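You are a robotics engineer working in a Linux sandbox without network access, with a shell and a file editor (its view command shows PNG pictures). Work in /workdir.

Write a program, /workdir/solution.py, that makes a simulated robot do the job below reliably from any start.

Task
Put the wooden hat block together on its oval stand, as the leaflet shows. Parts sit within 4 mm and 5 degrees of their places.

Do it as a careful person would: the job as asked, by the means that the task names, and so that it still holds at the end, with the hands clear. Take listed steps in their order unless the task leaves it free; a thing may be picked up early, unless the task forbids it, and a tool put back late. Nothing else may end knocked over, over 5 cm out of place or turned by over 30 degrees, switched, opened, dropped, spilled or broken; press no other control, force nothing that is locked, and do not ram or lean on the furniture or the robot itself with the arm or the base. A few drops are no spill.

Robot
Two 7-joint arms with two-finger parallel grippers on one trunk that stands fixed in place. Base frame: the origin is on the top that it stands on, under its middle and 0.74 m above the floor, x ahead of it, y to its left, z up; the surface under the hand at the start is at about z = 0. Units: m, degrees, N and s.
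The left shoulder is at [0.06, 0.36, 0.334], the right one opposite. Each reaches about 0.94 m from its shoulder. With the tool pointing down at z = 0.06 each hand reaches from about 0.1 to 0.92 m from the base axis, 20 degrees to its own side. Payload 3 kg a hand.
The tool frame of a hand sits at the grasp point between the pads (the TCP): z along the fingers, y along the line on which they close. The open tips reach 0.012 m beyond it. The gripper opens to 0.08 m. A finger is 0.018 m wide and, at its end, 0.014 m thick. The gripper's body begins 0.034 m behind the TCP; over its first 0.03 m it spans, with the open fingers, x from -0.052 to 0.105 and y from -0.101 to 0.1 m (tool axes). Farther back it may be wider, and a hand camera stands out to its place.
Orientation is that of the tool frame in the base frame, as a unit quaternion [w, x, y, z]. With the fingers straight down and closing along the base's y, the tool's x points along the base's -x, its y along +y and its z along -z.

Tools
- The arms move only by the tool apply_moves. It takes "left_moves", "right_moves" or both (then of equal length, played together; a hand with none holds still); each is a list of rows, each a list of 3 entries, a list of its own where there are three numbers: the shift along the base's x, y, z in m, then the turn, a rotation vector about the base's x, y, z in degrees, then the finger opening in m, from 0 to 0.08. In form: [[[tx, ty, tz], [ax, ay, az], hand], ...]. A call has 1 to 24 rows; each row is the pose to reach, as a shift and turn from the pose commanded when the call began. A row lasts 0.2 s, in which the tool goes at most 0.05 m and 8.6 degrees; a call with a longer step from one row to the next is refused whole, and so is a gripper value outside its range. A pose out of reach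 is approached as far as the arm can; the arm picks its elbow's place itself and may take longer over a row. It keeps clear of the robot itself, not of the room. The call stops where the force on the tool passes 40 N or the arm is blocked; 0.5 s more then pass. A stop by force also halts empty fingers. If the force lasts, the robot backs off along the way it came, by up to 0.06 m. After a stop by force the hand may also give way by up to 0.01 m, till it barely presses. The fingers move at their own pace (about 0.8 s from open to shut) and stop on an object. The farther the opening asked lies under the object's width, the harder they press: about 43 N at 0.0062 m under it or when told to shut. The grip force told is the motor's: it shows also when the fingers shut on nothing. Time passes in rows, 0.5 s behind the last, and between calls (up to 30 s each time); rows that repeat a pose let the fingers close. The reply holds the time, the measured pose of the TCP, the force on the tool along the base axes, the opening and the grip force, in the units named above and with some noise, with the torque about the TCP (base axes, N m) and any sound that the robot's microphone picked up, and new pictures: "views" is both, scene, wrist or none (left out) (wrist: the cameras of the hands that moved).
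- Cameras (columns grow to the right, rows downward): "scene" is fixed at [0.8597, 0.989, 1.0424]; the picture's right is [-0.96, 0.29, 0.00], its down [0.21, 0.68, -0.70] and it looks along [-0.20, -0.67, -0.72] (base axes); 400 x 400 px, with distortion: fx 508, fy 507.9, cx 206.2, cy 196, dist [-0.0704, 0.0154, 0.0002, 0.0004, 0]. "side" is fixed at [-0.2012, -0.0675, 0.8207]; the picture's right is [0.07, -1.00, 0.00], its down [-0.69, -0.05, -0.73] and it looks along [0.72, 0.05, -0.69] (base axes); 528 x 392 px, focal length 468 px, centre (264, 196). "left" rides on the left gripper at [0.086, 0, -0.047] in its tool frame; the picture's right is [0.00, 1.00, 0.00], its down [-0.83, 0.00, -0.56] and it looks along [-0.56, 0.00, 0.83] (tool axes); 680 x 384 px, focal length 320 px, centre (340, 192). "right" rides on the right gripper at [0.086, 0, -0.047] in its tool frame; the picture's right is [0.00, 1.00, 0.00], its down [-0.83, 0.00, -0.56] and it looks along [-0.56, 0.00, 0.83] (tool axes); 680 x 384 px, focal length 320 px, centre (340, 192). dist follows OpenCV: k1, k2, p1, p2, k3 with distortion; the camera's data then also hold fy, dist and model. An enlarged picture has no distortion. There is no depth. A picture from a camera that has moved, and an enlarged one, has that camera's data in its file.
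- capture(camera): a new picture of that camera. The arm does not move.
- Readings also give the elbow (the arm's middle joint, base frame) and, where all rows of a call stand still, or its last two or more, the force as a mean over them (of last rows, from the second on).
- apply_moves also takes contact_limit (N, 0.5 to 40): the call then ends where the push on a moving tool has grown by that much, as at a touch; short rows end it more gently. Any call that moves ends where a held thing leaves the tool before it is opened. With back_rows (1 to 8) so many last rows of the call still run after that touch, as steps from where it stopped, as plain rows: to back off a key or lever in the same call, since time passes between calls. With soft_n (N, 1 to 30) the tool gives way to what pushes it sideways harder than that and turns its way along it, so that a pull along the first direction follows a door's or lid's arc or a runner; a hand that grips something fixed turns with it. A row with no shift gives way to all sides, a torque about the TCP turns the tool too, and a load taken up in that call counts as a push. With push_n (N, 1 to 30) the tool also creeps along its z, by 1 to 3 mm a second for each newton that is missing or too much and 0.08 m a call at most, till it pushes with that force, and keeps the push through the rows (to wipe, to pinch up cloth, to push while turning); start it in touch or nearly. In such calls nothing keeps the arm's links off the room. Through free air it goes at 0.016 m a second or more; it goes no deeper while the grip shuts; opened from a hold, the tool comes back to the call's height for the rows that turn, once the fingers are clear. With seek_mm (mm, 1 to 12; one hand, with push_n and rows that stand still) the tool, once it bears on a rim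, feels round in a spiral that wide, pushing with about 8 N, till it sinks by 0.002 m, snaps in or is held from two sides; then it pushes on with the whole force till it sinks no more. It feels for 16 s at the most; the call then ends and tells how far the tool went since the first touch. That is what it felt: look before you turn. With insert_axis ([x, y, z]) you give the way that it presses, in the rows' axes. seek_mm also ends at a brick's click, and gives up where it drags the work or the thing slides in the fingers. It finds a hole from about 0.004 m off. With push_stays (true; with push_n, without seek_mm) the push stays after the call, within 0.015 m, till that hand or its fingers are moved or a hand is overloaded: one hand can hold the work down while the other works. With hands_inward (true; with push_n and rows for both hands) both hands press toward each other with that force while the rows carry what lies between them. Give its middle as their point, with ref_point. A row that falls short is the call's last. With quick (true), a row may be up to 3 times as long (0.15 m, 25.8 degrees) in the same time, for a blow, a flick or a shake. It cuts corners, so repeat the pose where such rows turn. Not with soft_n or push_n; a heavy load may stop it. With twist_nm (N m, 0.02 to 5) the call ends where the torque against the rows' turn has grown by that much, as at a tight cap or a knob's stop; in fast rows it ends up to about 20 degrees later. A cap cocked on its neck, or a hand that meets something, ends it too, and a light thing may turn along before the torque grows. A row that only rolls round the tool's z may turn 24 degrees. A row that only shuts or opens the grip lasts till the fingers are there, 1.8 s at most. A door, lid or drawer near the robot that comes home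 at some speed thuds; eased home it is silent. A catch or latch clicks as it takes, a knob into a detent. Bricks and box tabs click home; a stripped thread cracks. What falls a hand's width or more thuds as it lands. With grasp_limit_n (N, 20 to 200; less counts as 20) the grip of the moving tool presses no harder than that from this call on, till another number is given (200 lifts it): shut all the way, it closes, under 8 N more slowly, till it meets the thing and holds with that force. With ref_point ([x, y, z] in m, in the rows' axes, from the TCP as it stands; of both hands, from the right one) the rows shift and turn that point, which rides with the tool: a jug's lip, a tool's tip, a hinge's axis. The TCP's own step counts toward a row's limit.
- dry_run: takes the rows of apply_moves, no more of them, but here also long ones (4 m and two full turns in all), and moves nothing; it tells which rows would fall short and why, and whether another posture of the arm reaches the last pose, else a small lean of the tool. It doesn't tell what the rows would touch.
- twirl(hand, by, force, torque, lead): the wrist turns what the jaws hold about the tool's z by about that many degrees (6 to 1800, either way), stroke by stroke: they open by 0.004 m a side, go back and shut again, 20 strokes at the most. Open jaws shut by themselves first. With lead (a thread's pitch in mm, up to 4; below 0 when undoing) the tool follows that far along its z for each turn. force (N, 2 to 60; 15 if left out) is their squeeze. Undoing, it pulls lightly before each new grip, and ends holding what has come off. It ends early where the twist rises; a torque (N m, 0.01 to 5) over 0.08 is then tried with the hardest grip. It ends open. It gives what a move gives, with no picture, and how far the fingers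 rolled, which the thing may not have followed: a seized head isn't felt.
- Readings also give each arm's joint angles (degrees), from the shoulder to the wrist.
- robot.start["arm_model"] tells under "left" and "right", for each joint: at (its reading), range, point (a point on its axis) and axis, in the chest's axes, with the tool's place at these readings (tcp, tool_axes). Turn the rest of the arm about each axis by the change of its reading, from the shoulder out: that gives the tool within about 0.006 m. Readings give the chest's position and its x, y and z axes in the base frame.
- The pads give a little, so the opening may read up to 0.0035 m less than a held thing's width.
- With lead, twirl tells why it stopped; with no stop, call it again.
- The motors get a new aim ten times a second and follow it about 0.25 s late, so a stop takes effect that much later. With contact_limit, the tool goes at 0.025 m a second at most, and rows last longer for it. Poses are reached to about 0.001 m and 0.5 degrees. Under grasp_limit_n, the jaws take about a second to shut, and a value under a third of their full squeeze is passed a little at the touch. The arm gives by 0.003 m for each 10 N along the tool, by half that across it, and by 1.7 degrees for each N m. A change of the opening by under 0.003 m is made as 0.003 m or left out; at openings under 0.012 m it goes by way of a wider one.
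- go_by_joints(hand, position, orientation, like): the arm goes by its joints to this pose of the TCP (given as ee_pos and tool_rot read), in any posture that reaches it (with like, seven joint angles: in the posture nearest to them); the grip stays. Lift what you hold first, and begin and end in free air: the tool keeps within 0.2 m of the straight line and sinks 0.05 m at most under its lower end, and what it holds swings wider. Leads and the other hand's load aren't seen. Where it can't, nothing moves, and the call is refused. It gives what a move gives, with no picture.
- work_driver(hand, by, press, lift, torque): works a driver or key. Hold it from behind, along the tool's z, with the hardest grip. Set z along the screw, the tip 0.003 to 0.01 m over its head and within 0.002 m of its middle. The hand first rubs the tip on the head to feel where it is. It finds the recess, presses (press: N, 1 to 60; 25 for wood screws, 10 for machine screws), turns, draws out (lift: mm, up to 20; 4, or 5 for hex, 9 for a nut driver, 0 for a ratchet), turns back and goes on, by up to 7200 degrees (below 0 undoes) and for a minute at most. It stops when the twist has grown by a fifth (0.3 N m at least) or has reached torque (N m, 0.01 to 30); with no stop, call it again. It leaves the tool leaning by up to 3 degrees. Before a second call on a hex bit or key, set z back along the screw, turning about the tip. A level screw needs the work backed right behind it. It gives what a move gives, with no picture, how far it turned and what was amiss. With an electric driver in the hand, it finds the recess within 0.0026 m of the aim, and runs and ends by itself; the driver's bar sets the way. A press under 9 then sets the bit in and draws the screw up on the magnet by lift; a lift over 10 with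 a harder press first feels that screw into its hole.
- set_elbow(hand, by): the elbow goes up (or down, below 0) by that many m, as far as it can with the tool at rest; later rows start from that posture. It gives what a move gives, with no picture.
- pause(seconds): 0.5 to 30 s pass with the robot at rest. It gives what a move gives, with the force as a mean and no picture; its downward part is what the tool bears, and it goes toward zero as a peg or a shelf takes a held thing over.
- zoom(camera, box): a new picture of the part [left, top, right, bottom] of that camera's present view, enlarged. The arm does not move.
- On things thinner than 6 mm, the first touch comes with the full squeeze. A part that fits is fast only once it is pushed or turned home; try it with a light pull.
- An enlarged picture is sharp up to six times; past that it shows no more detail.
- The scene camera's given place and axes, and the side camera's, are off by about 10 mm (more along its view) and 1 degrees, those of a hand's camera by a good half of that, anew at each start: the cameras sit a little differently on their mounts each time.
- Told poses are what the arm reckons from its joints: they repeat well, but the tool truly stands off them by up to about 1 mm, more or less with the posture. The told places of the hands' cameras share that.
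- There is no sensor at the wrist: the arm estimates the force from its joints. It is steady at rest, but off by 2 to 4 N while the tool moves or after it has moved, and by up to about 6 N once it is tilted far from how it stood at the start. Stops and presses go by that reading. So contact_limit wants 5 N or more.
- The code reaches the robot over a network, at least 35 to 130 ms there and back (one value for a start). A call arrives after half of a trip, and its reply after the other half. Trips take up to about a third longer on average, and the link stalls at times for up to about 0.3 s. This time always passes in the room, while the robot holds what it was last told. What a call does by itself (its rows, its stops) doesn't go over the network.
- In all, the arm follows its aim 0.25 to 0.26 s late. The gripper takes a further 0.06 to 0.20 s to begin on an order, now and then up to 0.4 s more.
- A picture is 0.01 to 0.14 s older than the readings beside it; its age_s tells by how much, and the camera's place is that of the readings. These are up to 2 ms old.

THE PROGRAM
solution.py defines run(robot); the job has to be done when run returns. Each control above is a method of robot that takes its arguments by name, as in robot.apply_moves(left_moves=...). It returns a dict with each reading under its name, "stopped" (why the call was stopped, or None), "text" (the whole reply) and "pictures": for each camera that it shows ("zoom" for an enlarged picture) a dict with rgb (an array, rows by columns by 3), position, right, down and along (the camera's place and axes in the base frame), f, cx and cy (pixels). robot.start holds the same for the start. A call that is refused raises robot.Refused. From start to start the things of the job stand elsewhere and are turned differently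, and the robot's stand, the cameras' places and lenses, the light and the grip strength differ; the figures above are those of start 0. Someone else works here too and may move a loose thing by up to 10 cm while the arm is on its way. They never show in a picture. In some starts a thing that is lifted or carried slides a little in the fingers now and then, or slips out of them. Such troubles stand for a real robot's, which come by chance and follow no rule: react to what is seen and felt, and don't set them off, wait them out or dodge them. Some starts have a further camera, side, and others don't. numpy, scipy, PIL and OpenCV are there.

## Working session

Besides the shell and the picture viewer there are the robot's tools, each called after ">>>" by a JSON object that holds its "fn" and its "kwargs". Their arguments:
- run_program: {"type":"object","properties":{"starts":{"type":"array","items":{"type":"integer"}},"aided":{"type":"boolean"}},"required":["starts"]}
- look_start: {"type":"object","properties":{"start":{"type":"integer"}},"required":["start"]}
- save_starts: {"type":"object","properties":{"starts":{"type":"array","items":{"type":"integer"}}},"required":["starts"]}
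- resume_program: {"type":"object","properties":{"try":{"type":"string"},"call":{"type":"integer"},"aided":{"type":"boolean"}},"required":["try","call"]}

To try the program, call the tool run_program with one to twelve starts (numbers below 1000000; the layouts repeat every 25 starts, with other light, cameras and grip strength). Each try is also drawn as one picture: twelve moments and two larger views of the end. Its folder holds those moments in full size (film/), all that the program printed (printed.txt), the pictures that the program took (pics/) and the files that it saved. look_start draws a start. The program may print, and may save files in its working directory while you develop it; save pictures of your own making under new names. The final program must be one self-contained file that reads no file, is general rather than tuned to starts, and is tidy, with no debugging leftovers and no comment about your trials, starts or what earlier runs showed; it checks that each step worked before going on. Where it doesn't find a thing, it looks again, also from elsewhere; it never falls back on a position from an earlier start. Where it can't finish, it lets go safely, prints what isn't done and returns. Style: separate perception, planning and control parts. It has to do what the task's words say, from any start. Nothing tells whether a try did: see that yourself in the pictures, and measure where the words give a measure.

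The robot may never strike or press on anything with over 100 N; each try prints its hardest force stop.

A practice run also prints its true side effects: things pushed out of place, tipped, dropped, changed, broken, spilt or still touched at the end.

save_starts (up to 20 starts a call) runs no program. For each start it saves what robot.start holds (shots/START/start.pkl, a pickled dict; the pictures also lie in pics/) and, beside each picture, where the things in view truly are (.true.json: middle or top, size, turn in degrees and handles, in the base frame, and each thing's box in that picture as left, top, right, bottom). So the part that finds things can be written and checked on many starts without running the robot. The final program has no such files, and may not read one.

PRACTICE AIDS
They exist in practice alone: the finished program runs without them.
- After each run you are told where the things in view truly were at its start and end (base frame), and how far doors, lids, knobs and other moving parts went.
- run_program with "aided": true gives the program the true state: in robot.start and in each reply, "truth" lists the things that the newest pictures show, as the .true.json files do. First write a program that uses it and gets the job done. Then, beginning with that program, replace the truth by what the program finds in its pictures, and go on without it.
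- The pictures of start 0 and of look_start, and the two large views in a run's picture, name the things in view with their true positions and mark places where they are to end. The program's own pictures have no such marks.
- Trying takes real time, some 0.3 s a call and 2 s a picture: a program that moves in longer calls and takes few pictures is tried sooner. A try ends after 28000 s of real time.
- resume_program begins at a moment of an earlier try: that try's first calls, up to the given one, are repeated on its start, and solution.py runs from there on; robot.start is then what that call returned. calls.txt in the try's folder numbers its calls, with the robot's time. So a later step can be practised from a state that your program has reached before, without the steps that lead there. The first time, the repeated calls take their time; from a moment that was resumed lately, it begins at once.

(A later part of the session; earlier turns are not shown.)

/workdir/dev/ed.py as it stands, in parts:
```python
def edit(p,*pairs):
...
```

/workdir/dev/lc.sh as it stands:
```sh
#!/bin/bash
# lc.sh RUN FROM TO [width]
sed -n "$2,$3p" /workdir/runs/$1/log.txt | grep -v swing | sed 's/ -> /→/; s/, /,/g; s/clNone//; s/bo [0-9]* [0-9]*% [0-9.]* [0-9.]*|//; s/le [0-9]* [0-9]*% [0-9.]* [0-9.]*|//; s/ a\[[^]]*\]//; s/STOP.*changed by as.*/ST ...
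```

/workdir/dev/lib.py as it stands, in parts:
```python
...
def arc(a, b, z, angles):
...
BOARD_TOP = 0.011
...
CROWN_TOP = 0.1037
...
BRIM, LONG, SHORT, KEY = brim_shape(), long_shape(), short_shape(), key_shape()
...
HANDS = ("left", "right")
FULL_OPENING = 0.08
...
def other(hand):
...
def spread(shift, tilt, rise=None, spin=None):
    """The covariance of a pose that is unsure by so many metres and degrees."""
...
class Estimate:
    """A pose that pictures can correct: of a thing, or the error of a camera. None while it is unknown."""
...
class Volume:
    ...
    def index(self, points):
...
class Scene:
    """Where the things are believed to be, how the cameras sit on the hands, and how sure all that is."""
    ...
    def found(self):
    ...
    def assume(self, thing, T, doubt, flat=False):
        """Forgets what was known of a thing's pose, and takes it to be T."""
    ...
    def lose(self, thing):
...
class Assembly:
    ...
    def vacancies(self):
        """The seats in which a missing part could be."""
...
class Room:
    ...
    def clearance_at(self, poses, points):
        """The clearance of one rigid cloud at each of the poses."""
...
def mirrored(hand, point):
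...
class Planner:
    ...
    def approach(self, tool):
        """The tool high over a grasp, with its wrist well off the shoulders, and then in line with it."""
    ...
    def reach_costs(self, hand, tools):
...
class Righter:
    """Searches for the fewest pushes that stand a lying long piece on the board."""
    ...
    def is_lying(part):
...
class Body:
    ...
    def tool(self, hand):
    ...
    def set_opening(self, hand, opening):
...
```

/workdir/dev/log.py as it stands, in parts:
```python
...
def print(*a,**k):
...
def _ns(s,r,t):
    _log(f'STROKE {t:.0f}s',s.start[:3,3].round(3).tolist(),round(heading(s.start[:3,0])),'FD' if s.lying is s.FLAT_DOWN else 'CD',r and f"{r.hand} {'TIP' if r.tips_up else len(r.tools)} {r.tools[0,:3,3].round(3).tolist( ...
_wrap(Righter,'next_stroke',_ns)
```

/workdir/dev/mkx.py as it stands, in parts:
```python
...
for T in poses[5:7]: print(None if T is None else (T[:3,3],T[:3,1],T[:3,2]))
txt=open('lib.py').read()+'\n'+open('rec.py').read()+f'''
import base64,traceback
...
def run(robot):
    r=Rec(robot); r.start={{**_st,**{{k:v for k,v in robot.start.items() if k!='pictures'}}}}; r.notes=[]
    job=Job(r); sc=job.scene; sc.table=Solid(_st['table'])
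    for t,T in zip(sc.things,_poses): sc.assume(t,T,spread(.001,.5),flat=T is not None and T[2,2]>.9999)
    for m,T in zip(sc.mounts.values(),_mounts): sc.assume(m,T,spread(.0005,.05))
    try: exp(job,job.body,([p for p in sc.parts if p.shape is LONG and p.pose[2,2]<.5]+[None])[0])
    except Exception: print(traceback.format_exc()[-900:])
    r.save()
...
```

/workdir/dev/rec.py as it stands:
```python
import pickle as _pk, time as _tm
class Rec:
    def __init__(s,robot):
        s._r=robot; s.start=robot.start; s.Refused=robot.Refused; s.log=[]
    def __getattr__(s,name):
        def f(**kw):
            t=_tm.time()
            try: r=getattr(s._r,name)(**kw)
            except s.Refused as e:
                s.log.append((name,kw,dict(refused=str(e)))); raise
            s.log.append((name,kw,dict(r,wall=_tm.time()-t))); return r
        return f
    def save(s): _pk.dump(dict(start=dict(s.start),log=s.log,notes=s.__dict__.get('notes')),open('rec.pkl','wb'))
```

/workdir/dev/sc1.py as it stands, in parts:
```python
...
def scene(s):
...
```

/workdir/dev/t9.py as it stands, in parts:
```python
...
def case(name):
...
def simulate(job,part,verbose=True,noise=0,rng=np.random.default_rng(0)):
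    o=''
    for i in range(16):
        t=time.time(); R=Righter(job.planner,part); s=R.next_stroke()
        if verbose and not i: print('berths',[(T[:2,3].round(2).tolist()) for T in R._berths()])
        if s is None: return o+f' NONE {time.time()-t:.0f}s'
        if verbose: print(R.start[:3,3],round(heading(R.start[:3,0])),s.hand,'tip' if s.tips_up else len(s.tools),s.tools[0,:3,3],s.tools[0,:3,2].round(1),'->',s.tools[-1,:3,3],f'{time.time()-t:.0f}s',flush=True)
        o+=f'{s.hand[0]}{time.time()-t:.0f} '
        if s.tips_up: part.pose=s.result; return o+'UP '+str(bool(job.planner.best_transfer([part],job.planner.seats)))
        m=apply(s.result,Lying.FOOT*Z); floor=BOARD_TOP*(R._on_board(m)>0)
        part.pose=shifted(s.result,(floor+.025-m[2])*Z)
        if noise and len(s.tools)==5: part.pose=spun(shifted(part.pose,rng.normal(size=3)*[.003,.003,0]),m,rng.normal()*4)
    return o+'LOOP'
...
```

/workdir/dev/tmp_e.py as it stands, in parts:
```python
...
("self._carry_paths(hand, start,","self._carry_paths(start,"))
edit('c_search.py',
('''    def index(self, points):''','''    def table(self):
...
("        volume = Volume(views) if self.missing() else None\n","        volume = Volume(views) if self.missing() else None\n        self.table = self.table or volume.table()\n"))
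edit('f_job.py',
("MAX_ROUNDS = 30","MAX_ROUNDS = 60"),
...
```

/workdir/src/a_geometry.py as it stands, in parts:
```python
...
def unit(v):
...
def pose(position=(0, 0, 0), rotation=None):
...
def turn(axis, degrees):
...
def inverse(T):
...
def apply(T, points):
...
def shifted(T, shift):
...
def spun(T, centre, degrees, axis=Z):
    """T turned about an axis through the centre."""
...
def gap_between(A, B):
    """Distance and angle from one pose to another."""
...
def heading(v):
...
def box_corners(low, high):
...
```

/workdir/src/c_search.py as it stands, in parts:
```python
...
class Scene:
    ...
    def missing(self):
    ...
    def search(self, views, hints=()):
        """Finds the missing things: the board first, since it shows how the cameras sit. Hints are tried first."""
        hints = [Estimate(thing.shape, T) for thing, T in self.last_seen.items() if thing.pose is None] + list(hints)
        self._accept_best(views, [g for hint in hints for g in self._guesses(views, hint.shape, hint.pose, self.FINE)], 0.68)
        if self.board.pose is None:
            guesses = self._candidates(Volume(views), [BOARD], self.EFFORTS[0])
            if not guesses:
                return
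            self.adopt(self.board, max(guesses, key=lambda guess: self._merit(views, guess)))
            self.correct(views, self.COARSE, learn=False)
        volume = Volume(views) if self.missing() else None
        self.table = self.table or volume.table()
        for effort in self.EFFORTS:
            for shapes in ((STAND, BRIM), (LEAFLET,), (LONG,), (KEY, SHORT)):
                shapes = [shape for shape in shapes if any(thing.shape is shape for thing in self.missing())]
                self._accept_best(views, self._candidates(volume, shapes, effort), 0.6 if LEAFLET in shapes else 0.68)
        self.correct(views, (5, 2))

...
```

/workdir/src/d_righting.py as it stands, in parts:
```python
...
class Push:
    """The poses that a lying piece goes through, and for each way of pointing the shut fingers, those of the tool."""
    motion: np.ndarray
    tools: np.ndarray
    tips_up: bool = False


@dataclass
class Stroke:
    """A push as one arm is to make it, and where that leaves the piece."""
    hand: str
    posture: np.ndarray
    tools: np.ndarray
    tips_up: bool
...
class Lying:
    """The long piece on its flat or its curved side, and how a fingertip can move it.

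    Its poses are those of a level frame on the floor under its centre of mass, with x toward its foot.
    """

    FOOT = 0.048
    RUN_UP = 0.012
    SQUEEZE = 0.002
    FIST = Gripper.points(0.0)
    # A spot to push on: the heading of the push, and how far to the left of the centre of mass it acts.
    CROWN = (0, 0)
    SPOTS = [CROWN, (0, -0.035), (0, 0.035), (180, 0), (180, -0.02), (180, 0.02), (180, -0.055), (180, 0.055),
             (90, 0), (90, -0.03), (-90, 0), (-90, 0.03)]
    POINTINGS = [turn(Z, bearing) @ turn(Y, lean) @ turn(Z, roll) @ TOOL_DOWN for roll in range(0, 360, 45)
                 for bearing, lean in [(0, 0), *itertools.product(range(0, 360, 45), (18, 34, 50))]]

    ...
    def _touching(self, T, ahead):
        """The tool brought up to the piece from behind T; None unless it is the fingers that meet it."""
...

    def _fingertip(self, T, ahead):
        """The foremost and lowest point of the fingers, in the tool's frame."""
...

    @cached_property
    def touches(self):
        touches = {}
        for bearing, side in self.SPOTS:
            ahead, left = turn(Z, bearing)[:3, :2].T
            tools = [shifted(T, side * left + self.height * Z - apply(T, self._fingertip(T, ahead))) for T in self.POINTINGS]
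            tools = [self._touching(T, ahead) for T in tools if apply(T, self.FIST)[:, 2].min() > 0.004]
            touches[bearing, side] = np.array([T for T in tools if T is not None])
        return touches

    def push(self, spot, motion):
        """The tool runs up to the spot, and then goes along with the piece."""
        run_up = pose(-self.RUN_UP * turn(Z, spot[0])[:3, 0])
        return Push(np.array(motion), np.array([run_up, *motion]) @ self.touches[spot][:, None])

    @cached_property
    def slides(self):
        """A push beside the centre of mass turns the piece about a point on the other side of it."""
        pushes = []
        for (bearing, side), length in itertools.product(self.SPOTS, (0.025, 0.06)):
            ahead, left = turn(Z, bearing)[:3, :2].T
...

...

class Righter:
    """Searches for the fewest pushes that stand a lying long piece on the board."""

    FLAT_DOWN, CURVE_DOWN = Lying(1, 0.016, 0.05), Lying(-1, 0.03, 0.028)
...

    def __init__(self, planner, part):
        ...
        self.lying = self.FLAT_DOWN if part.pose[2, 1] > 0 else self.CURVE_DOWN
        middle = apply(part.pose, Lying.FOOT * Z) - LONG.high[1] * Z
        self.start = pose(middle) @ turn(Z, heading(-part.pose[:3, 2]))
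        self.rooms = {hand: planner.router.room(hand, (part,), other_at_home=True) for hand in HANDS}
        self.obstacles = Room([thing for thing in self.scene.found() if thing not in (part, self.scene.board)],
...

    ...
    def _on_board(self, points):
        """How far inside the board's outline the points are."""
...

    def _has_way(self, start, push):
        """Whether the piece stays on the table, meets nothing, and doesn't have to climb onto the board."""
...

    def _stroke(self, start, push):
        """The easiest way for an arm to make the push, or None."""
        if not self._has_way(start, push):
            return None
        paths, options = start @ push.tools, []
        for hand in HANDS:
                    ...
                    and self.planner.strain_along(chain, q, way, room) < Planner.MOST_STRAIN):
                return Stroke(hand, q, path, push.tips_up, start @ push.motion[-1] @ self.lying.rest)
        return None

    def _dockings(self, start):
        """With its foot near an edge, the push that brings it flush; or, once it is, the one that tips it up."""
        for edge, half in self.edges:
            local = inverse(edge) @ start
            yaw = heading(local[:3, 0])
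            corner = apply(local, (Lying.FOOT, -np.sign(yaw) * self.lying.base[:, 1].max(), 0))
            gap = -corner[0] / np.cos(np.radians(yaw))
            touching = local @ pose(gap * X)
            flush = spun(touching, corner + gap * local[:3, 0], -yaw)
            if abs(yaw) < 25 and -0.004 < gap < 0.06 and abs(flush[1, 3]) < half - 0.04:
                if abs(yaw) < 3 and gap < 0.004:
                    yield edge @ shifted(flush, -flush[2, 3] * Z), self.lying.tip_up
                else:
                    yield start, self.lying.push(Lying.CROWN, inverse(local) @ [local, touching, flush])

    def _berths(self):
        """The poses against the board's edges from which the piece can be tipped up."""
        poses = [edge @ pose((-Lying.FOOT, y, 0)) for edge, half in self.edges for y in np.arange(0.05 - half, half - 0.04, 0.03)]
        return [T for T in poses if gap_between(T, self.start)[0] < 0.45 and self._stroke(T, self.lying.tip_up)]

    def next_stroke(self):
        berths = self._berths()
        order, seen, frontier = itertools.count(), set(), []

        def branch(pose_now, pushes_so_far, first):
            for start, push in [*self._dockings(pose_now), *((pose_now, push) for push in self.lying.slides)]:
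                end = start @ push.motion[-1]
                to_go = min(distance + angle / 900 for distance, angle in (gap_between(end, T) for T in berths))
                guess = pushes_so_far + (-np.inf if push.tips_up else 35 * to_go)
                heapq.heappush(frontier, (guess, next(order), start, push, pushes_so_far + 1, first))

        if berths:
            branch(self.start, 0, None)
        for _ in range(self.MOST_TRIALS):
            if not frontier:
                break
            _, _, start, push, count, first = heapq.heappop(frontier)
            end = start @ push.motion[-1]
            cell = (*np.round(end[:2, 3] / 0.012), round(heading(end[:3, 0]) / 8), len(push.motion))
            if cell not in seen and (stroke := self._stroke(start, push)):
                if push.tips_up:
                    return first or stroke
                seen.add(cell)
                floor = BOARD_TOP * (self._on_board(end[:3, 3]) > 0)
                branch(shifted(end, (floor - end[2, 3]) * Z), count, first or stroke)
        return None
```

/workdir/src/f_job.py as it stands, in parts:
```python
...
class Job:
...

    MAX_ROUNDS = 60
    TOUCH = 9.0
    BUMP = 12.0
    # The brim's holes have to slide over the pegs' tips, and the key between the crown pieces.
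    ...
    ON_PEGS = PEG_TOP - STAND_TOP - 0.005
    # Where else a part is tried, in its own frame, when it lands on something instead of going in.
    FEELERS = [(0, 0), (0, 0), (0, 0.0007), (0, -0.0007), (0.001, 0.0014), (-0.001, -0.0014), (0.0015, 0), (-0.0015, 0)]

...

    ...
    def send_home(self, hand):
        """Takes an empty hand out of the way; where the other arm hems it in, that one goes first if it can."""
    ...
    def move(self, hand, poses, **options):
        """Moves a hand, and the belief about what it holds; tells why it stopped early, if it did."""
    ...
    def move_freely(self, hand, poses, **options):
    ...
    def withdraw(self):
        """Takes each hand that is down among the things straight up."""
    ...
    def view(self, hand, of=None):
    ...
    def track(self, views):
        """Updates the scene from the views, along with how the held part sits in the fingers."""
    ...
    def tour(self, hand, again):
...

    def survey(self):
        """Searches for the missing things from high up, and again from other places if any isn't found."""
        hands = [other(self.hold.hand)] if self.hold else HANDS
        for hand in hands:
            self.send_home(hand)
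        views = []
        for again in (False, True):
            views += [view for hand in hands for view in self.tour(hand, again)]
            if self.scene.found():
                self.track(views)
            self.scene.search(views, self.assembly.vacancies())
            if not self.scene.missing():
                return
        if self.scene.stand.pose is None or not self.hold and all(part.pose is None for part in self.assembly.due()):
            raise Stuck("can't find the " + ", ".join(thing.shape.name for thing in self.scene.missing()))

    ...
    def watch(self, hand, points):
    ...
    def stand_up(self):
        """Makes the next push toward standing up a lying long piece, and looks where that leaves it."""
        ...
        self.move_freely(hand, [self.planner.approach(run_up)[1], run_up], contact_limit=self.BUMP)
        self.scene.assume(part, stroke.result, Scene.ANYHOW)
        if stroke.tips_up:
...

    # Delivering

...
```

```bash
cd /workdir/dev; export OMP_NUM_THREADS=1 OPENBLAS_NUM_THREADS=1; cp -r ../src src_022; cat ed.py; python - <<'E'
from ed import edit
edit('d_righting.py',
('''    """The poses that a lying piece goes through, and for each way of pointing the shut fingers, those of the tool."""
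    motion: np.ndarray
    tools: np.ndarray
    tips_up: bool = False
''','''    """The poses that a lying piece goes through, and for each way of pointing the shut fingers, those of the tool.

    The tool's poses from the level one on are the arc that tips the piece up, if the push ends with that.
    """
    motion: np.ndarray
    tools: np.ndarray
    level: int

    @property
    def tips_up(self):
        return self.tools.shape[1] > self.level
'''),
('''    tools: np.ndarray
    tips_up: bool
    result: np.ndarray
''','''    tools: np.ndarray
    arc: np.ndarray
    result: np.ndarray
'''),
('''    SQUEEZE = 0.002
''','''    OVERRUN = 0.005
    # How far the piece is tipped, and how far it is squeezed meanwhile: lightly while that would shove the board.
    TIPPINGS = np.linspace(0, 84, 10)
    SQUEEZES = np.interp(TIPPINGS, (0, 10, 25, 45), (0, 0.002, 0.003, 0.005))
'''),
(('    def push(self, spot, motion):','    @cached_property\n    def slides'),'''    def push(self, spot, motion, touches=None):
        """The tool runs up to the spot, goes along with the piece, and a little beyond."""
        ahead = turn(Z, spot[0])[:3, 0]
        path = np.array([pose(-self.RUN_UP * ahead), *motion, motion[-1] @ pose(self.OVERRUN * ahead)])
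        return Push(np.array(motion), path @ (self.touches[spot] if touches is None else touches)[:, None], len(path))

'''),
(('    @cached_property\n    def tip_up','\n\nclass Righter'),'''    @cached_property
    def tipping(self):
        return np.array([spun(np.eye(4), self.FOOT * X + BOARD_TOP * Z, angle, Y) for angle in self.TIPPINGS])

    @cached_property
    def arcs(self):
        """The fingertip squeezes the piece against the edge and lifts it round; a leaning tool straightens meanwhile."""
        arcs = []
        for first in self.touches[self.CROWN]:
            tip, lean = apply(first, self._fingertip(first, X)), np.degrees(np.arctan2(first[0, 2], -first[2, 2]))
            touching = [self._touching(spun(first, tip, angle * (max(lean, 0) / 90 - 1), Y), X) for angle in self.TIPPINGS]
            if all(T is not None for T in touching):
                arcs.append(self.tipping @ [shifted(T, squeeze * X) for T, squeeze in zip(touching, self.SQUEEZES)])
        return np.array(arcs)

    def tip_up(self, motion):
        """A push on the crown that brings the foot flush with the edge, and then tips the piece up."""
        push = self.push(self.CROWN, motion, self.arcs[:, 0])
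        return Push(np.vstack([motion, motion[-1] @ self.tipping]), np.hstack([push.tools, motion[-1] @ self.arcs]), push.level)
'''),
('''                return Stroke(hand, q, path, push.tips_up, start @ push.motion[-1] @ self.lying.rest)''',
 '''                return Stroke(hand, q, *np.split(path, [push.level]), start @ push.motion[-1] @ self.lying.rest)'''),
(('    def _dockings(self, start):','    def _berths'),'''    def _dockings(self, start):
        """With its foot near an edge, the push that brings it flush; if that is a short one, it tips the piece up too."""
        for edge, half in self.edges:
            local = inverse(edge) @ start
            yaw = heading(local[:3, 0])
            corner = apply(local, (Lying.FOOT, -np.sign(yaw) * self.lying.base[:, 1].max(), 0))
            gap = -corner[0] / np.cos(np.radians(yaw))
            touching = local @ pose(gap * X)
            flush = spun(touching, corner + gap * local[:3, 0], -yaw)
            if abs(yaw) < 25 and -0.004 < gap < 0.06 and abs(flush[1, 3]) < half - 0.04:
                motion = inverse(local) @ [local, touching, flush]
                yield self.lying.tip_up(motion) if abs(yaw) < 8 and gap < 0.015 else self.lying.push(Lying.CROWN, motion)

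'''),
('''        return [T for T in poses if gap_between(T, self.start)[0] < 0.45 and self._stroke(T, self.lying.tip_up)]
''','''        tip_up = self.lying.tip_up([np.eye(4)])
        return [T for T in poses if gap_between(T, self.start)[0] < 0.45 and self._stroke(T, tip_up)]

    @staticmethod
    def _cell(T):
        return (*np.round(T[:3, 3] / 0.012), round(heading(T[:3, 0]) / 8))
'''),
(('    def next_stroke(self):','        return None\nXXX'),'') if 0 else ('    def next_stroke(self):','    def next_stroke(self):'),
)
s=open('../src/d_righting.py').read()
s=s[:s.index('    def next_stroke(self):')]+'''    def next_stroke(self):
        """The first push of the best series; one that was made twice from the same place isn't tried again."""
        berths, grudges = self._berths(), self.planner.grudges
        order, seen, frontier = itertools.count(), set(), []

        def branch(start, pushes_so_far, first):
            for push in [*self._dockings(start), *self.lying.slides]:
                end = start @ push.motion[-1]
                to_go = min(distance + angle / 900 for distance, angle in (gap_between(end, T) for T in berths))
                guess = pushes_so_far + (-np.inf if push.tips_up else 35 * to_go)
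                heapq.heappush(frontier, (guess, next(order), start, push, pushes_so_far + 1, first))

        if berths:
            branch(self.start, 0, None)
        for _ in range(self.MOST_TRIALS):
            if not frontier:
                break
            _, _, start, push, count, first = heapq.heappop(frontier)
            end = start @ push.motion[-1]
            cell, step = (self._cell(end), push.level), (self._cell(start), self._cell(end))
            if cell not in seen and grudges[step] < 2 and (stroke := self._stroke(start, push)):
                first = first or (stroke, step)
                if push.tips_up:
                    grudges[first[1]] += 1
                    return first[0]
                seen.add(cell)
                branch(self._settled(end), count, first)
        return None
'''
open('../src/d_righting.py','w').write(s)
edit('d_righting.py',
('''        middle = apply(part.pose, Lying.FOOT * Z) - LONG.high[1] * Z
        self.start = pose(middle) @ turn(Z, heading(-part.pose[:3, 2]))
''','''        self.start = self._settled(pose(apply(part.pose, Lying.FOOT * Z)) @ turn(Z, heading(-part.pose[:3, 2])))
'''),
('''    def _has_way(self''','''    def _settled(self, T):
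        return shifted(T, (BOARD_TOP * (self._on_board(T[:3, 3]) > 0) - T[2, 3]) * Z)

    def _has_way(self'''))
edit('f_job.py',
(('        self.scene.assume(part, stroke.result, Scene.ANYHOW)','    # Delivering'),'''        self.move(hand, tools, step=0.005, contact_limit=self.NUDGE)
        self.scene.assume(part, stroke.result, Scene.ANYHOW)
        if len(stroke.arc):
            self.tip_up(hand, part, stroke.arc, unit((tools[-1] - tools[-2])[:3, 3]))
        else:
            self.move(hand, [self.body.tool(hand) @ inverse(tools[0]) @ run_up])
        self.move_freely(hand, self.planner.approach(self.body.tool(hand))[::-1], step=0.015)
        self.body.set_opening(hand, FULL_OPENING)
        self.scene.lose(part)

    def tip_up(self, hand, part, arc, ahead):
        """Takes the crown up and over from where the piece was felt to bear on the edge.

        The last bit goes by sight: let go beyond upright, the piece would rock back over the edge.
        """
        self.move(hand, shifted(arc, ahead @ (self.body.tool(hand) - arc[0])[:3, 3] * ahead), step=0.006)
        points = apply(part.pose, box_corners(LONG.low - 0.02, LONG.high + 0.02))
        watched = self.watch(other(hand), points)
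        for _ in range(3):
            self.track([self.view(hand)] + ([self.view(other(hand), points)] if watched else []))
            beyond = 0 if part.pose is None or part.flat else ahead @ part.pose[:3, 2] * CROWN_TOP + self.SHORT_OF_UPRIGHT
            if not 0.002 < abs(beyond) < 0.03:
                break
            self.move(hand, [shifted(self.body.tool(hand), -beyond * ahead)], step=0.003)
        self.move(hand, [shifted(self.body.tool(hand), 0.01 * Z)], step=0.002)

'''),
('''    TOUCH = 9.0
''','''    NUDGE = 7.5
    TOUCH = 9.0
'''),
('''    # Where else a part''','''    SHORT_OF_UPRIGHT = 0.004
    # Where else a part'''))
E
sed -i "s/{'TIP' if r.tips_up else len(r.tools)}/{'TIP' if len(r.arc) else len(r.tools)}/" log.py; sed -i 's/s\.tips_up/len(s.arc)/g' t9.py
sed -n '/def stand_up/,/# Delivering/p' ../src/f_job.py; python build.py rec.py log.py; time python t9.py 019_start8:94 019_start12:124 1
```

```text
def edit(p,*pairs):
    p='/workdir/src/'+p; s=open(p).read()
    for a,b in pairs:
        if isinstance(a,tuple):
            i=s.index(a[0]); j=s.index(a[1],i) if a[1] else len(s); s=s[:i]+b+s[j:]
        else:
            assert a in s,a; s=s.replace(a,b)
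    open(p,'w').write(s)
    def stand_up(self):
        """Makes the next push toward standing up a lying long piece, and looks where that leaves it."""
        for part in filter(Righter.is_lying, self.scene.parts):
            if stroke := Righter(self.planner, part).next_stroke():
                break
        else:
            raise Stuck(f"there is no way to take hold of the {self.assembly.due()[0].shape.name}")
        hand, (run_up, *tools) = stroke.hand, stroke.tools
        self.send_home(other(hand))
        if not self.travel(hand, stroke.posture):
            raise Setback(f"the {hand} arm has no route to the {part.shape.name}")
        self.check_unmoved(hand, part, part.pose)
        self.body.set_opening(hand, 0.0)
        self.move_freely(hand, [self.planner.approach(run_up)[1], run_up], contact_limit=self.BUMP)
        self.move(hand, tools, step=0.005, contact_limit=self.NUDGE)
        self.scene.assume(part, stroke.result, Scene.ANYHOW)
        if len(stroke.arc):
            self.tip_up(hand, part, stroke.arc, unit((tools[-1] - tools[-2])[:3, 3]))
        else:
            self.move(hand, [self.body.tool(hand) @ inverse(tools[0]) @ run_up])
        self.move_freely(hand, self.planner.approach(self.body.tool(hand))[::-1], step=0.015)
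        self.body.set_opening(hand, FULL_OPENING)
        self.scene.lose(part)

    def tip_up(self, hand, part, arc, ahead):
        """Takes the crown up and over from where the piece was felt to bear on the edge.

        The last bit goes by sight: let go beyond upright, the piece would rock back over the edge.
        """
        self.move(hand, shifted(arc, ahead @ (self.body.tool(hand) - arc[0])[:3, 3] * ahead), step=0.006)
        points = apply(part.pose, box_corners(LONG.low - 0.02, LONG.high + 0.02))
        watched = self.watch(other(hand), points)
        for _ in range(3):
            self.track([self.view(hand)] + ([self.view(other(hand), points)] if watched else []))
            beyond = 0 if part.pose is None or part.flat else ahead @ part.pose[:3, 2] * CROWN_TOP + self.SHORT_OF_UPRIGHT
            if not 0.002 < abs(beyond) < 0.03:
                break
            self.move(hand, [shifted(self.body.tool(hand), -beyond * ahead)], step=0.003)
        self.move(hand, [shifted(self.body.tool(hand), 0.01 * Z)], step=0.002)

    # Delivering
berths [[0.42, 0.53], [0.45, 0.53], [0.31, 0.26], [0.31, 0.29]]
[0.279 0.378 0.   ] -5 left 6 [0.358 0.426 0.035] [-0.6  0.1 -0.8] -> [0.322 0.442 0.035] 39s
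[0.275 0.378 0.   ] 9 left 6 [0.249 0.49  0.045] [-0.4 -0.6 -0.6] -> [0.262 0.414 0.045] 12s
[0.285 0.319 0.   ] 9 left 6 [0.305 0.44  0.038] [-0.6 -0.1 -0.8] -> [0.355 0.385 0.038] 12s
[0.284 0.305 0.   ] -20 right 5 [0.206 0.324 0.046] [-0.3 -0.1 -1. ] -> [0.252 0.272 0.046] 6s
[0.314 0.28  0.   ] -1 right tip [0.235 0.272 0.046] [-0.2 -0.2 -1. ] -> [0.252 0.272 0.046] 6s
019_start8:94 l39 l12 l12 r6 r6 UP True
berths [[0.43, 0.54], [0.46, 0.54], [0.49, 0.54], [0.52, 0.54], [0.33, 0.44]]
[0.298 0.456 0.   ] -45 left 6 [0.391 0.435 0.03 ] [-0.2 -0.2 -1. ] -> [0.354 0.498 0.03 ] 19s
[0.278 0.468 0.   ] -16 left 5 [0.2   0.5   0.024] [-0.2 -0.5 -0.8] -> [0.259 0.455 0.024] 6s
[0.326 0.444 0.   ] -1 left tip [0.242 0.455 0.024] [-0.  -0.6 -0.8] -> [0.259 0.455 0.024] 6s
019_start12:124 l19 l6 l6 UP True
berths [[0.42, 0.44], [0.45, 0.44], [0.33, -0.2]]
[0.321 0.226 0.   ] 0 right 6 [0.323 0.108 0.042] [-0. -0. -1.] -> [0.322 0.185 0.042] 58s
[0.32  0.286 0.   ] 0 right 6 [0.322 0.168 0.042] [-0. -0. -1.] -> [0.321 0.245 0.042] 53s
[0.32  0.346 0.   ] 0 right 6 [0.322 0.228 0.042] [-0. -0. -1.] -> [0.321 0.305 0.042] 51s
[0.319 0.406 0.   ] 0 left 6 [0.226 0.45  0.045] [-0.4 -0.4 -0.8] -> [0.263 0.468 0.045] 46s
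[0.325 0.405 0.   ] -15 left 6 [0.247 0.473 0.045] [-0.5 -0.3 -0.8] -> [0.288 0.48  0.045] 18s
[0.331 0.403 0.   ] -30 right 6 [0.278 0.299 0.04 ] [-0.3  0.2 -1. ] -> [0.317 0.365 0.04 ] 9s
[0.361 0.455 0.   ] -31 left 6 [0.301 0.53  0.045] [-0.3 -0.5 -0.8] -> [0.374 0.525 0.045] 8s
[0.371 0.444 0.   ] -68 right 6 [0.38  0.363 0.037] [-0.1  0.3 -1. ] -> [0.353 0.391 0.037] 8s
[0.368 0.455 0.   ] -84 left 6 [0.251 0.451 0.038] [ 0.1 -0.6 -0.8] -> [0.328 0.46  0.038] 3s
[0.428 0.461 0.   ] -84 left tip [0.424 0.551 0.044] [-0.2  0.2 -1. ] -> [0.44  0.516 0.044] 3s
1 r58 r53 r51 l46 l18 r9 l8 r8 l3 l3 UP True
real	6m6.876s
user	6m6.404s
sys	0m0.201s
```

```bash
cd /workdir/dev; export OMP_NUM_THREADS=1 OPENBLAS_NUM_THREADS=1; cat > t10.py <<'E'
from t9 import *
job=case('1'); part=[p for p in job.scene.parts if Righter.is_lying(p)][0]
for t in job.scene.found(): print(t.shape.name,t.pose[:3,3],round(heading(t.pose[:3,0])))
R=Righter(job.planner,part); tip=R.lying.tip_up([np.eye(4)]); print(tip.tools.shape)
edge,half=min(R.edges,key=lambda e:e[0][0,3])
for y in np.arange(0.05 - half, 0, 0.03):
    T=edge@pose((-Lying.FOOT,y,0)); paths=T@tip.tools; o=''
    for h in HANDS:
        g=R.rooms[h].clearance_at(paths[:,[0,-1]],R.COARSE_FIST).reshape(-1,2).min(1); c=paths[g>.003]
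        o+=f' {h} {len(c)} {(R.planner.reach_costs(h,c[:,[0,-1]]).reshape(-1,2).sum(1)<np.inf).sum() if len(c) else 0}'
    print(T[:2,3],R._has_way(T,tip),o)
E
python t10.py
```

```text
board [ 0.528 -0.014 -0.   ] 91
leaflet [0.18  0.068 0.001] 1
stand [ 0.553 -0.01   0.012] -176
brim half [ 0.487 -0.015  0.028] -176
brim half [ 0.619 -0.005  0.028] 4
long crown piece [0.369 0.226 0.023] 91
long crown piece [ 0.557 -0.06   0.028] -176
short crown piece [0.672 0.256 0.013] -62
short crown piece [0.611 0.178 0.013] 95
key piece [0.587 0.353 0.012] -179
(79, 13, 4, 4)
[ 0.329 -0.376] True  left 16 9 right 79 0
[ 0.329 -0.346] True  left 16 10 right 79 0
[ 0.328 -0.316] True  left 16 14 right 79 0
[ 0.328 -0.286] True  left 23 22 right 79 0
[ 0.328 -0.256] True  left 30 26 right 61 1
[ 0.327 -0.226] True  left 17 11 right 29 0
[ 0.327 -0.196] True  left 12 8 right 13 1
[ 0.327 -0.166] True  left 1 1 right 1 0
[ 0.326 -0.136] True  left 0 0 right 0 0
[ 0.326 -0.106] False  left 0 0 right 0 0
[ 0.326 -0.076] True  left 0 0 right 0 0
[ 0.326 -0.046] True  left 0 0 right 0 0
```

```bash
cd /workdir/dev; export OMP_NUM_THREADS=1 OPENBLAS_NUM_THREADS=1; sed -i 's/np.arange(0.05 - half, 0, 0.03)/np.arange(0.2, half-.04, 0.03)/; /^for t in job/d' t10.py; cat >> t10.py <<'E'
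    if not R._has_way(T,tip): print('   gaps',(R.obstacles.clearance_at(shifted(T@tip.motion,.008*Z),R.lying.skin)*1e3).round())
E
python t10.py
```

```text
(79, 13, 4, 4)
[0.323 0.184] True  left 0 0 right 0 0
[0.323 0.214] True  left 0 0 right 0 0
[0.322 0.244] True  left 0 0 right 0 0
[0.322 0.274] True  left 0 0 right 0 0
[0.322 0.304] True  left 0 0 right 0 0
[0.321 0.334] True  left 14 0 right 1 0
```

View /workdir/runs/022_start1/film.png

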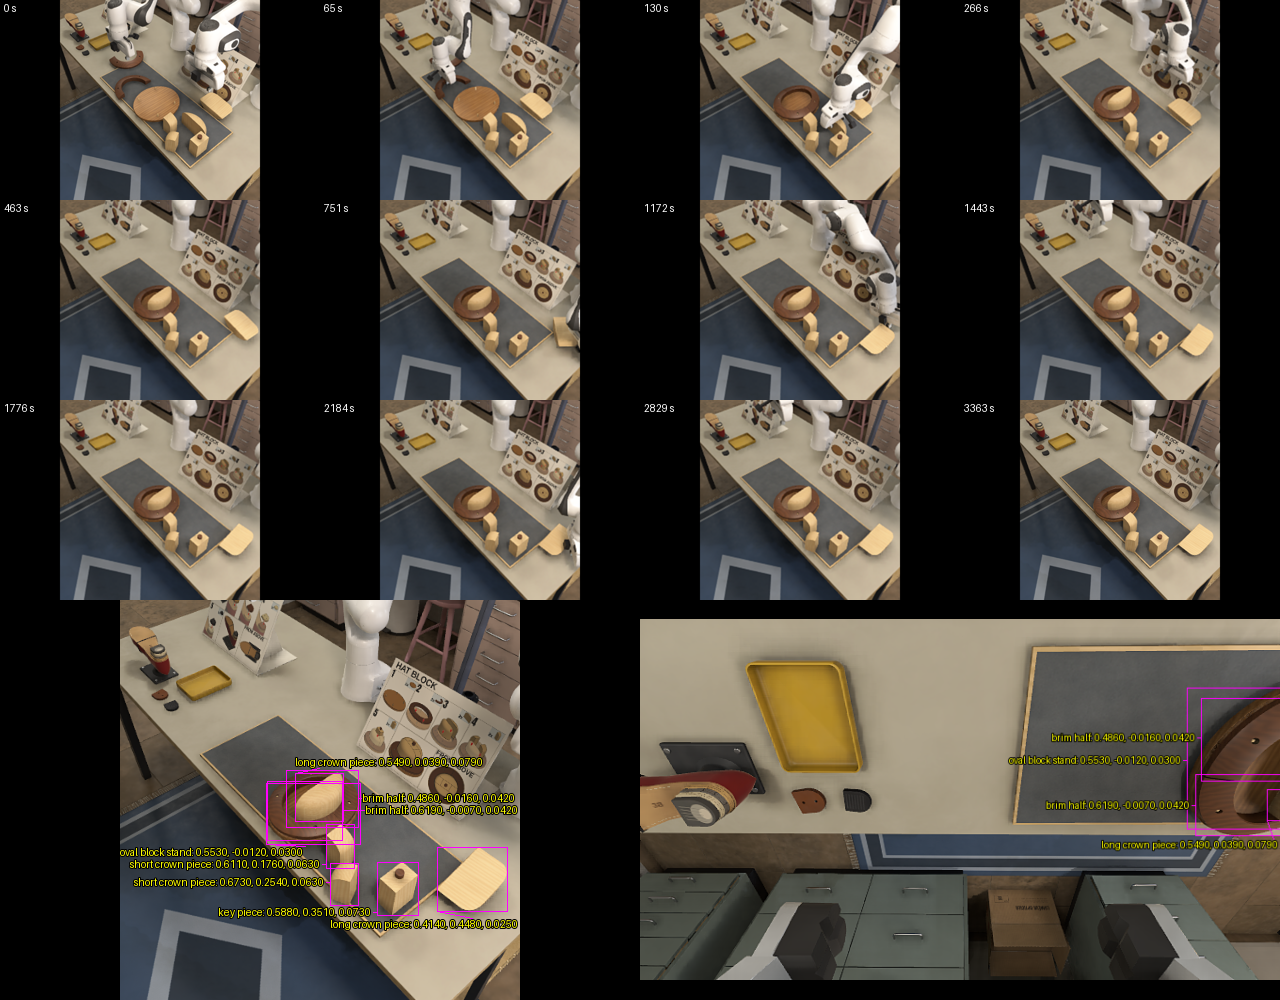

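```bash
cd /workdir/dev; export OMP_NUM_THREADS=1 OPENBLAS_NUM_THREADS=1; python - <<'E'
from ed import edit
edit('f_job.py',
(('    def survey(self):','        if self.scene.stand.pose is None or'),'''    def survey(self):
        """Searches for the missing things from high up: where they were last seen, then everywhere, then from other places."""
        hands = [other(self.hold.hand)] if self.hold else HANDS
        for hand in hands:
            self.send_home(hand)
        near = [hand for hand in hands if self.scene.was_on_side(mirrored(hand, Y))]
        views = []
        for group, again in ((near, False), ([hand for hand in hands if hand not in near], False), (hands, True)):
            if group:
                views += [view for hand in group for view in self.tour(hand, again)]
                self.scene.search(views, self.assembly.vacancies())
                if not self.scene.missing():
                    return
'''))
edit('c_search.py',
('''    @staticmethod
    def in_hand''','''    def was_on_side(self, side):
        """Whether a missing thing was last seen, or might have got to, on that side of the robot."""
        return any(thing not in self.last_seen or self.last_seen[thing][:3, 3] @ side > -0.1 for thing in self.missing())

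    @staticmethod
    def in_hand'''),
('''        hints = [Estimate(thing.shape, T) for thing, T in self.last_seen''','''        if self.found():
            self.track(views)
        hints = [Estimate(thing.shape, T) for thing, T in self.last_seen'''))
E
grep -n "self.track\|def track" ../src/f_job.py
```

```text
103:    def track(self, views):
115:        if gone := self.track(views):
232:            self.track([self.view(hand)] + ([self.view(other(hand), points)] if watched else []))
```

```bash
cd /workdir/dev; export OMP_NUM_THREADS=1 OPENBLAS_NUM_THREADS=1; python - <<'E'
from ed import edit
edit('c_search.py',('''        if self.found():
            self.track(views)
        hints =''','''        hints ='''))
edit('f_job.py',
(('        views = []\n        for group, again','        if self.scene.stand.pose is None or'),'''        rounds = [(near, False), ([hand for hand in hands if hand not in near], False), (hands, True)]
        views = []
        for group, again in (each for each in rounds if each[0]):
            views += [view for hand in group for view in self.tour(hand, again)]
            if self.scene.found():
                self.track(views)
            self.scene.search(views, self.assembly.vacancies())
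            if not self.scene.missing():
                return
'''))
s=open('mkx.py').read()
s=s.replace("+open('rec.py').read()+f'''","+open('rec.py').read()+open('log.py').read()+f'''")
s=s.replace("[p for p in sc.parts if p.shape is LONG and p.pose[2,2]<.5]","[p for p in sc.parts if p.shape is LONG and p.pose is not None and p.pose[2,2]<.5]")
s=s.replace("sc.assume(t,T,spread(.001,.5),flat=T is not None and T[2,2]>.9999)","sc.assume(t,T,spread(.001,.03,rise=.0003,spin=.5) if T is not None and T[2,2]>.9999 else spread(.001,.5),flat=T is not None and T[2,2]>.9999)")
open('mkx.py','w').write(s)
E
cat > x4.py <<'E'
def exp(job,b,part):
    for i in range(8):
        try:
            if job.scene.missing(): job.survey()
            if not any(map(Righter.is_lying,job.scene.parts)): break
            job.stand_up()
        except Setback as e:
            print(e); job.withdraw()
    print(i,[(p.pose[:3,3],p.pose[:3,2]) for p in job.scene.parts if p.shape is LONG and p.pose is not None])
E
python build.py rec.py log.py; python mkx.py 022_start8 339 x4.py >/dev/null
```

```text
(no output)
```

>>> {"fn": "resume_program", "kwargs": {"try": "022_start8", "call": 339}}

```text
start 8: the program ran to its end; ended at 804 s after 23 calls; force stops 0; side effects: none; picture: runs/025_start8/film.png
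truly, at the start (base frame, m): oval block stand middle [0.512, 0.073, 0.03], turned 89.0 degrees; brim half middle [0.507, -0.135, 0.026], turned -91.0 degrees; brim half middle [0.502, -0.33, 0.026], turned 64.0 degrees; long crown piece middle [0.277, 0.379, 0.025], turned 84.0 degrees; long crown piece middle [0.465, 0.392, 0.063], turned 69.0 degrees; short crown piece middle [0.602, 0.261, 0.063], turned 93.0 degrees; short crown piece middle [0.634, 0.349, 0.063], turned 62.0 degrees; key piece middle [0.591, 0.46, 0.073], turned -103.0 degrees; hat board middle [0.512, 0.073, 0.006], turned 89.0 degrees
truly, at the end (base frame, m): oval block stand middle [0.512, 0.073, 0.03], turned 88.0 degrees; brim half middle [0.51, 0.006, 0.042], turned -92.0 degrees; brim half middle [0.514, 0.14, 0.042], turned 88.0 degrees; long crown piece middle [0.367, 0.281, 0.063], turned 75.0 degrees; long crown piece middle [0.462, 0.074, 0.079], turned 89.0 degrees; short crown piece middle [0.603, 0.261, 0.063], turned 92.0 degrees; short crown piece middle [0.634, 0.349, 0.063], turned 62.0 degrees; key piece middle [0.591, 0.46, 0.073], turned -103.0 degrees; yellow scrap tray middle [0.48, -0.655, 0.013], turned 90.0 degrees
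1 [(array([0.367, 0.28 , 0.011]), array([ 0., -0.,  1.])), (array([0.461, 0.073, 0.028]), array([ 0.002, -0.   ,  1.   ]))]
```

```bash
cd /workdir/dev; bash lc.sh 025_start8 1 40 170
```

```text
STROKE [0.313,0.286,0.0] -3 CD right TIP [0.233,0.282,0.046] z[-0.2,-0.2,-1.0] => [0.372,0.283,0.06] -1
  track 1v lo 207 89% 1.4 1.3|
#2 r 3r d[0.0,0.0,0.0] o0 →[332.8,278.6,210.0] F[0.6,1.9,0.9] w0.0  
#3 r 7r d[-99.4,2.9,-163.8] o0 cl12.0→[233.6,282.4,46.2] F[0.5,1.2,1.7] w0.0  
#4 r 7r d[19.3,-5.7,-0.0] o0 cl7.5→[247.7,276.2,45.9] F[-1.4,2.2,-0.6] w0.0 STOP
#5 r 20r d[70.4,-1.3,73.1] o0 →[317.8,275.5,121.6] F[-4.2,0.4,4.4] w0.0  
#6 r 9r d[47.7,-1.3,7.7] o0 →[366.2,273.9,128.6] F[-2.7,1.3,3.2] w0.0  
  track 2v st 110 80% 0.4 0.0|br 142 75% 0.2 0.2|lo 368 83% 10.2 14.7|sh 87 95% 0.5 0.1|
#10 r 6r d[0.0,0.0,10.0] o0 →[366.0,273.7,136.8] F[-0.1,0.3,-1.6] w0.0  
#11 r 6r d[13.4,13.0,77.0] o0 →[379.6,287.2,213.7] F[1.0,1.1,-1.2] w0.0  
#12 r 3r d[0.0,0.0,0.0] o80 →[378.7,286.5,214.4] F[1.5,0.9,-0.6] w79.7  
  track 4v st 283 82% 0.3 0.1|br 435 72% 0.4 0.0|br 544 71% 0.4 0.0|lo 219 83% 0.4 0.1|sh 149 93% 0.4 0.0|sh 155 95% 0.3 0.0|ke 194 92% 0.4 0.1|
search 4v missing []
PRINT 1 [(array([0.367,0.28 ,0.011]),array([ 0.,-0., 1.])),(array([0.461,0.073,0.028]),array([ 0.002,-0.   , 1.   ]))]
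```

```bash
cd /workdir/dev; export OMP_NUM_THREADS=1 OPENBLAS_NUM_THREADS=1; rm ../runs/019_start12/x124.pkl; python mkx.py 019_start12 124 x4.py
```

```text
(array([0.332, 0.423, 0.032]), array([-0.063, -0.02 ,  0.998]), array([-0.711,  0.702, -0.031]))
(array([0.575, 0.08 , 0.028]), array([ 1.   , -0.013,  0.012]), array([-0.012, -0.005,  1.   ]))
```

>>> {"fn": "resume_program", "kwargs": {"try": "019_start12", "call": 124}}

```text
start 12: the program ran to its end; ended at 651 s after 141 calls; force stops 0; side effects: none; picture: runs/026_start12/film.png
truly, at the start (base frame, m): oval block stand middle [0.524, 0.081, 0.03], turned 89.0 degrees; brim half middle [0.521, -0.128, 0.026], turned -91.0 degrees; brim half middle [0.564, -0.331, 0.026], turned -78.0 degrees; long crown piece middle [0.357, 0.396, 0.061], turned -133.0 degrees; long crown piece middle [0.485, 0.392, 0.063], turned -90.0 degrees; short crown piece middle [0.65, 0.281, 0.063], turned 168.0 degrees; short crown piece middle [0.618, 0.355, 0.063], turned 86.0 degrees; key piece middle [0.649, 0.484, 0.073], turned 140.0 degrees; hat board middle [0.524, 0.081, 0.006], turned 89.0 degrees
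truly, at the end (base frame, m): oval block stand middle [0.525, 0.081, 0.03], turned 89.0 degrees; brim half middle [0.524, 0.014, 0.042], turned -91.0 degrees; brim half middle [0.526, 0.148, 0.042], turned 89.0 degrees; long crown piece middle [0.315, 0.444, 0.025], turned -89.0 degrees; long crown piece middle [0.576, 0.079, 0.079], turned -91.0 degrees; short crown piece middle [0.651, 0.281, 0.063], turned 168.0 degrees; short crown piece middle [0.619, 0.354, 0.063], turned 86.0 degrees; key piece middle [0.65, 0.484, 0.073], turned 140.0 degrees; hat board middle [0.525, 0.081, 0.006], turned 89.0 degrees; leaflet middle [0.21, 0.027, 0.133], turned 83.0 degrees
7 [(array([0.575, 0.079, 0.028]), array([-0.012, -0.005,  1.   ]))]
```

```bash
cd /workdir/dev; grep -v 'track [14]v\|search\|swing\|d\[0.0, 0.0, 0.0\]' ../runs/026_start12/log.txt | sed 's/, /,/g; s/ a\[[^]]*\]//; s/STOP.*/STOP/' | cut -c1-150
```

```text
STROKE 14s [0.298,0.456,0.0] -45 FD left 6 [0.391,0.435,0.03] z[-0.2,-0.2,-1.0] => [0.278,0.468,0.025] -16
#4 t247 l 7r d[-12.8,-13.1,-180.1] o0 cl12.0 -> [391.6,435.1,30.1] F[-1.0,0.1,1.9] w0.0  
#5 t250 l 20r d[-23.1,47.5,0.1] o0 cl7.5 -> [379.3,457.6,30.9] F[0.4,-0.4,0.8] w0.0 STOP
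#6 t251 l 1r d[9.6,-7.2,-0.1] o0 clNone -> [388.1,449.9,30.2] F[-0.9,-0.4,0.9] w0.0  
#7 t254 l 13r d[11.2,14.7,179.8] o0 clNone -> [400.1,465.1,209.4] F[-0.7,-0.3,0.6] w0.0  
STROKE 8s [0.292,0.461,0.0] -43 FD left 6 [0.386,0.443,0.03] z[-0.2,-0.2,-1.0] => [0.272,0.472,0.025] -14
#22 t301 l 8r d[-13.0,-13.3,-179.3] o0 cl12.0 -> [386.0,442.8,31.0] F[-0.8,0.0,0.8] w0.0  
#23 t303 l 20r d[-24.5,47.0,-0.8] o0 cl7.5 -> [375.7,455.8,30.2] F[-1.2,0.2,0.6] w0.0 STOP
#24 t304 l 1r d[9.2,-7.7,-0.0] o0 clNone -> [384.7,447.5,29.6] F[-0.7,0.5,0.9] w0.0  
#25 t307 l 13r d[11.8,14.0,180.4] o0 clNone -> [396.0,461.7,210.7] F[-0.5,0.5,-1.2] w0.0  
STROKE 8s [0.29,0.463,0.0] -42 FD left 6 [0.384,0.445,0.03] z[-0.2,-0.2,-1.0] => [0.27,0.474,0.025] -14
#40 t354 l 7r d[-12.1,-13.2,-179.3] o0 cl12.0 -> [383.7,446.8,30.5] F[-0.6,-0.5,0.7] w0.0  
#41 t356 l 20r d[-24.7,45.6,-0.3] o0 cl7.5 -> [372.7,459.7,30.7] F[-0.6,0.3,0.1] w0.0 STOP
#42 t356 l 1r d[9.4,-7.4,-0.1] o0 clNone -> [382.2,451.8,30.4] F[-1.2,0.2,0.0] w0.0  
#43 t360 l 13r d[11.1,14.6,179.6] o0 clNone -> [393.1,466.5,210.0] F[0.1,0.1,0.1] w0.0  
STROKE 20s [0.287,0.465,0.0] -41 FD left 6 [0.381,0.449,0.03] z[-0.2,-0.2,-1.0] => [0.266,0.476,0.025] -13
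#58 t418 l 8r d[-12.2,-14.1,-179.8] o0 cl12.0 -> [380.5,449.1,30.4] F[-0.8,-0.1,0.6] w0.0  
#59 t422 l 20r d[-25.0,46.4,-0.2] o0 cl7.5 -> [355.3,495.5,30.3] F[0.1,-1.0,0.1] w0.0  
#60 t424 l 8r d[-15.2,15.0,0.0] o0 cl7.5 -> [340.5,510.6,30.7] F[-0.1,-2.0,1.3] w0.0  
#61 t425 l 1r d[11.7,-2.6,0.1] o0 clNone -> [352.4,507.0,30.1] F[-0.8,0.0,0.5] w0.0  
#62 t428 l 13r d[3.5,18.2,179.9] o0 clNone -> [355.2,526.3,209.8] F[-0.7,-0.6,0.5] w0.0  
STROKE 8s [0.259,0.481,0.0] -22 FD left 5 [0.184,0.521,0.024] z[-0.2,-0.5,-0.8] => [0.326,0.441,0.024] -1
#77 t474 l 8r d[-12.8,-31.2,-186.4] o0 cl12.0 -> [183.6,521.2,23.8] F[-1.7,-0.2,0.7] w0.0  
#78 t478 l 20r d[60.0,-43.7,0.0] o0 cl7.5 -> [244.0,477.8,23.8] F[-0.6,-0.5,2.4] w0.0  
#79 t480 l 11r d[14.7,-26.0,-0.2] o0 cl7.5 -> [247.8,466.6,24.1] F[-0.1,-1.8,1.0] w0.0 STOP
#80 t481 l 1r d[-11.9,1.6,0.1] o0 clNone -> [235.2,468.4,24.2] F[0.6,-1.5,1.4] w0.0  
#81 t484 l 15r d[5.3,33.8,185.8] o0 clNone -> [240.6,502.8,209.6] F[0.1,-1.5,0.6] w0.0  
STROKE 12s [0.315,0.45,0.0] -12 FD left 6 [0.41,0.457,0.03] z[0.2,-0.3,-1.0] => [0.296,0.453,0.025] -3
#96 t531 l 8r d[9.9,-15.6,-179.4] o0 cl12.0 -> [409.5,456.9,29.9] F[-0.8,-0.8,1.2] w0.0  
#97 t534 l 13r d[-38.2,18.6,0.3] o0 cl7.5 -> [372.0,476.1,31.5] F[1.5,-0.1,4.4] w0.0  
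#98 t535 l 1r d[12.0,-0.7,-0.1] o0 clNone -> [383.4,475.0,30.8] F[-2.0,0.5,0.5] w0.0  
#99 t538 l 13r d[-11.8,14.2,179.2] o0 clNone -> [371.5,489.8,210.5] F[-0.9,-1.1,-0.1] w0.0  
STROKE 9s [0.295,0.45,0.0] -4 FD left 5 [0.212,0.466,0.024] z[-0.0,-0.6,-0.8] => [0.326,0.445,0.025] -1
#114 t581 l 8r d[-13.9,-51.5,-186.1] o0 cl12.0 -> [211.6,465.7,24.5] F[0.2,-0.4,1.2] w0.0  
#115 t585 l 13r d[47.2,-10.0,-0.6] o0 cl7.5 -> [255.9,454.7,23.5] F[-1.7,-2.4,1.5] w0.0 STOP
#116 t586 l 1r d[-12.0,0.2,-0.1] o0 clNone -> [244.8,455.0,23.6] F[-0.2,-0.7,0.6] w0.0  
#117 t589 l 14r d[10.4,46.8,186.4] o0 clNone -> [254.9,502.7,209.9] F[0.2,-1.4,1.1] w0.0  
STROKE 8s [0.325,0.445,0.0] -2 FD left TIP [0.241,0.457,0.024] z[-0.0,-0.6,-0.8] => [0.383,0.443,0.06] -1
#132 t632 l 8r d[-10.3,-45.5,-185.9] o0 cl12.0 -> [240.3,456.8,23.9] F[-0.3,-0.5,1.4] w0.0  
#133 t634 l 6r d[18.5,-2.0,0.1] o0 cl7.5 -> [257.6,454.0,23.6] F[-5.5,-2.1,1.2] w0.0  
#134 t639 l 20r d[58.0,-0.1,82.5] o0 clNone -> [317.0,455.2,106.4] F[-1.0,-1.4,0.5] w0.0  
#135 t641 l 8r d[40.3,-0.6,17.6] o0 clNone -> [357.7,454.8,124.7] F[-0.7,-1.6,1.1] w0.0  
  track 2v 0.4s bo 156 76% 0.4 0.1|st 82 69% 0.2 0.0|br 104 81% 0.2 0.0|lo LOST|sh 56 90% 0.5 0.1|sh 108 78% 0.3 0.3|
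#139 t647 l 6r d[0.0,0.0,10.0] o0 clNone -> [358.0,454.4,134.7] F[-0.5,-1.5,0.2] w0.0  
#140 t649 l 7r d[0.2,33.4,75.3] o0 clNone -> [357.4,488.2,209.9] F[-0.2,-1.1,0.2] w0.0  
PRINT 7 [(array([0.575,0.079,0.028]),array([-0.012,-0.005, 1.   ]))]
```

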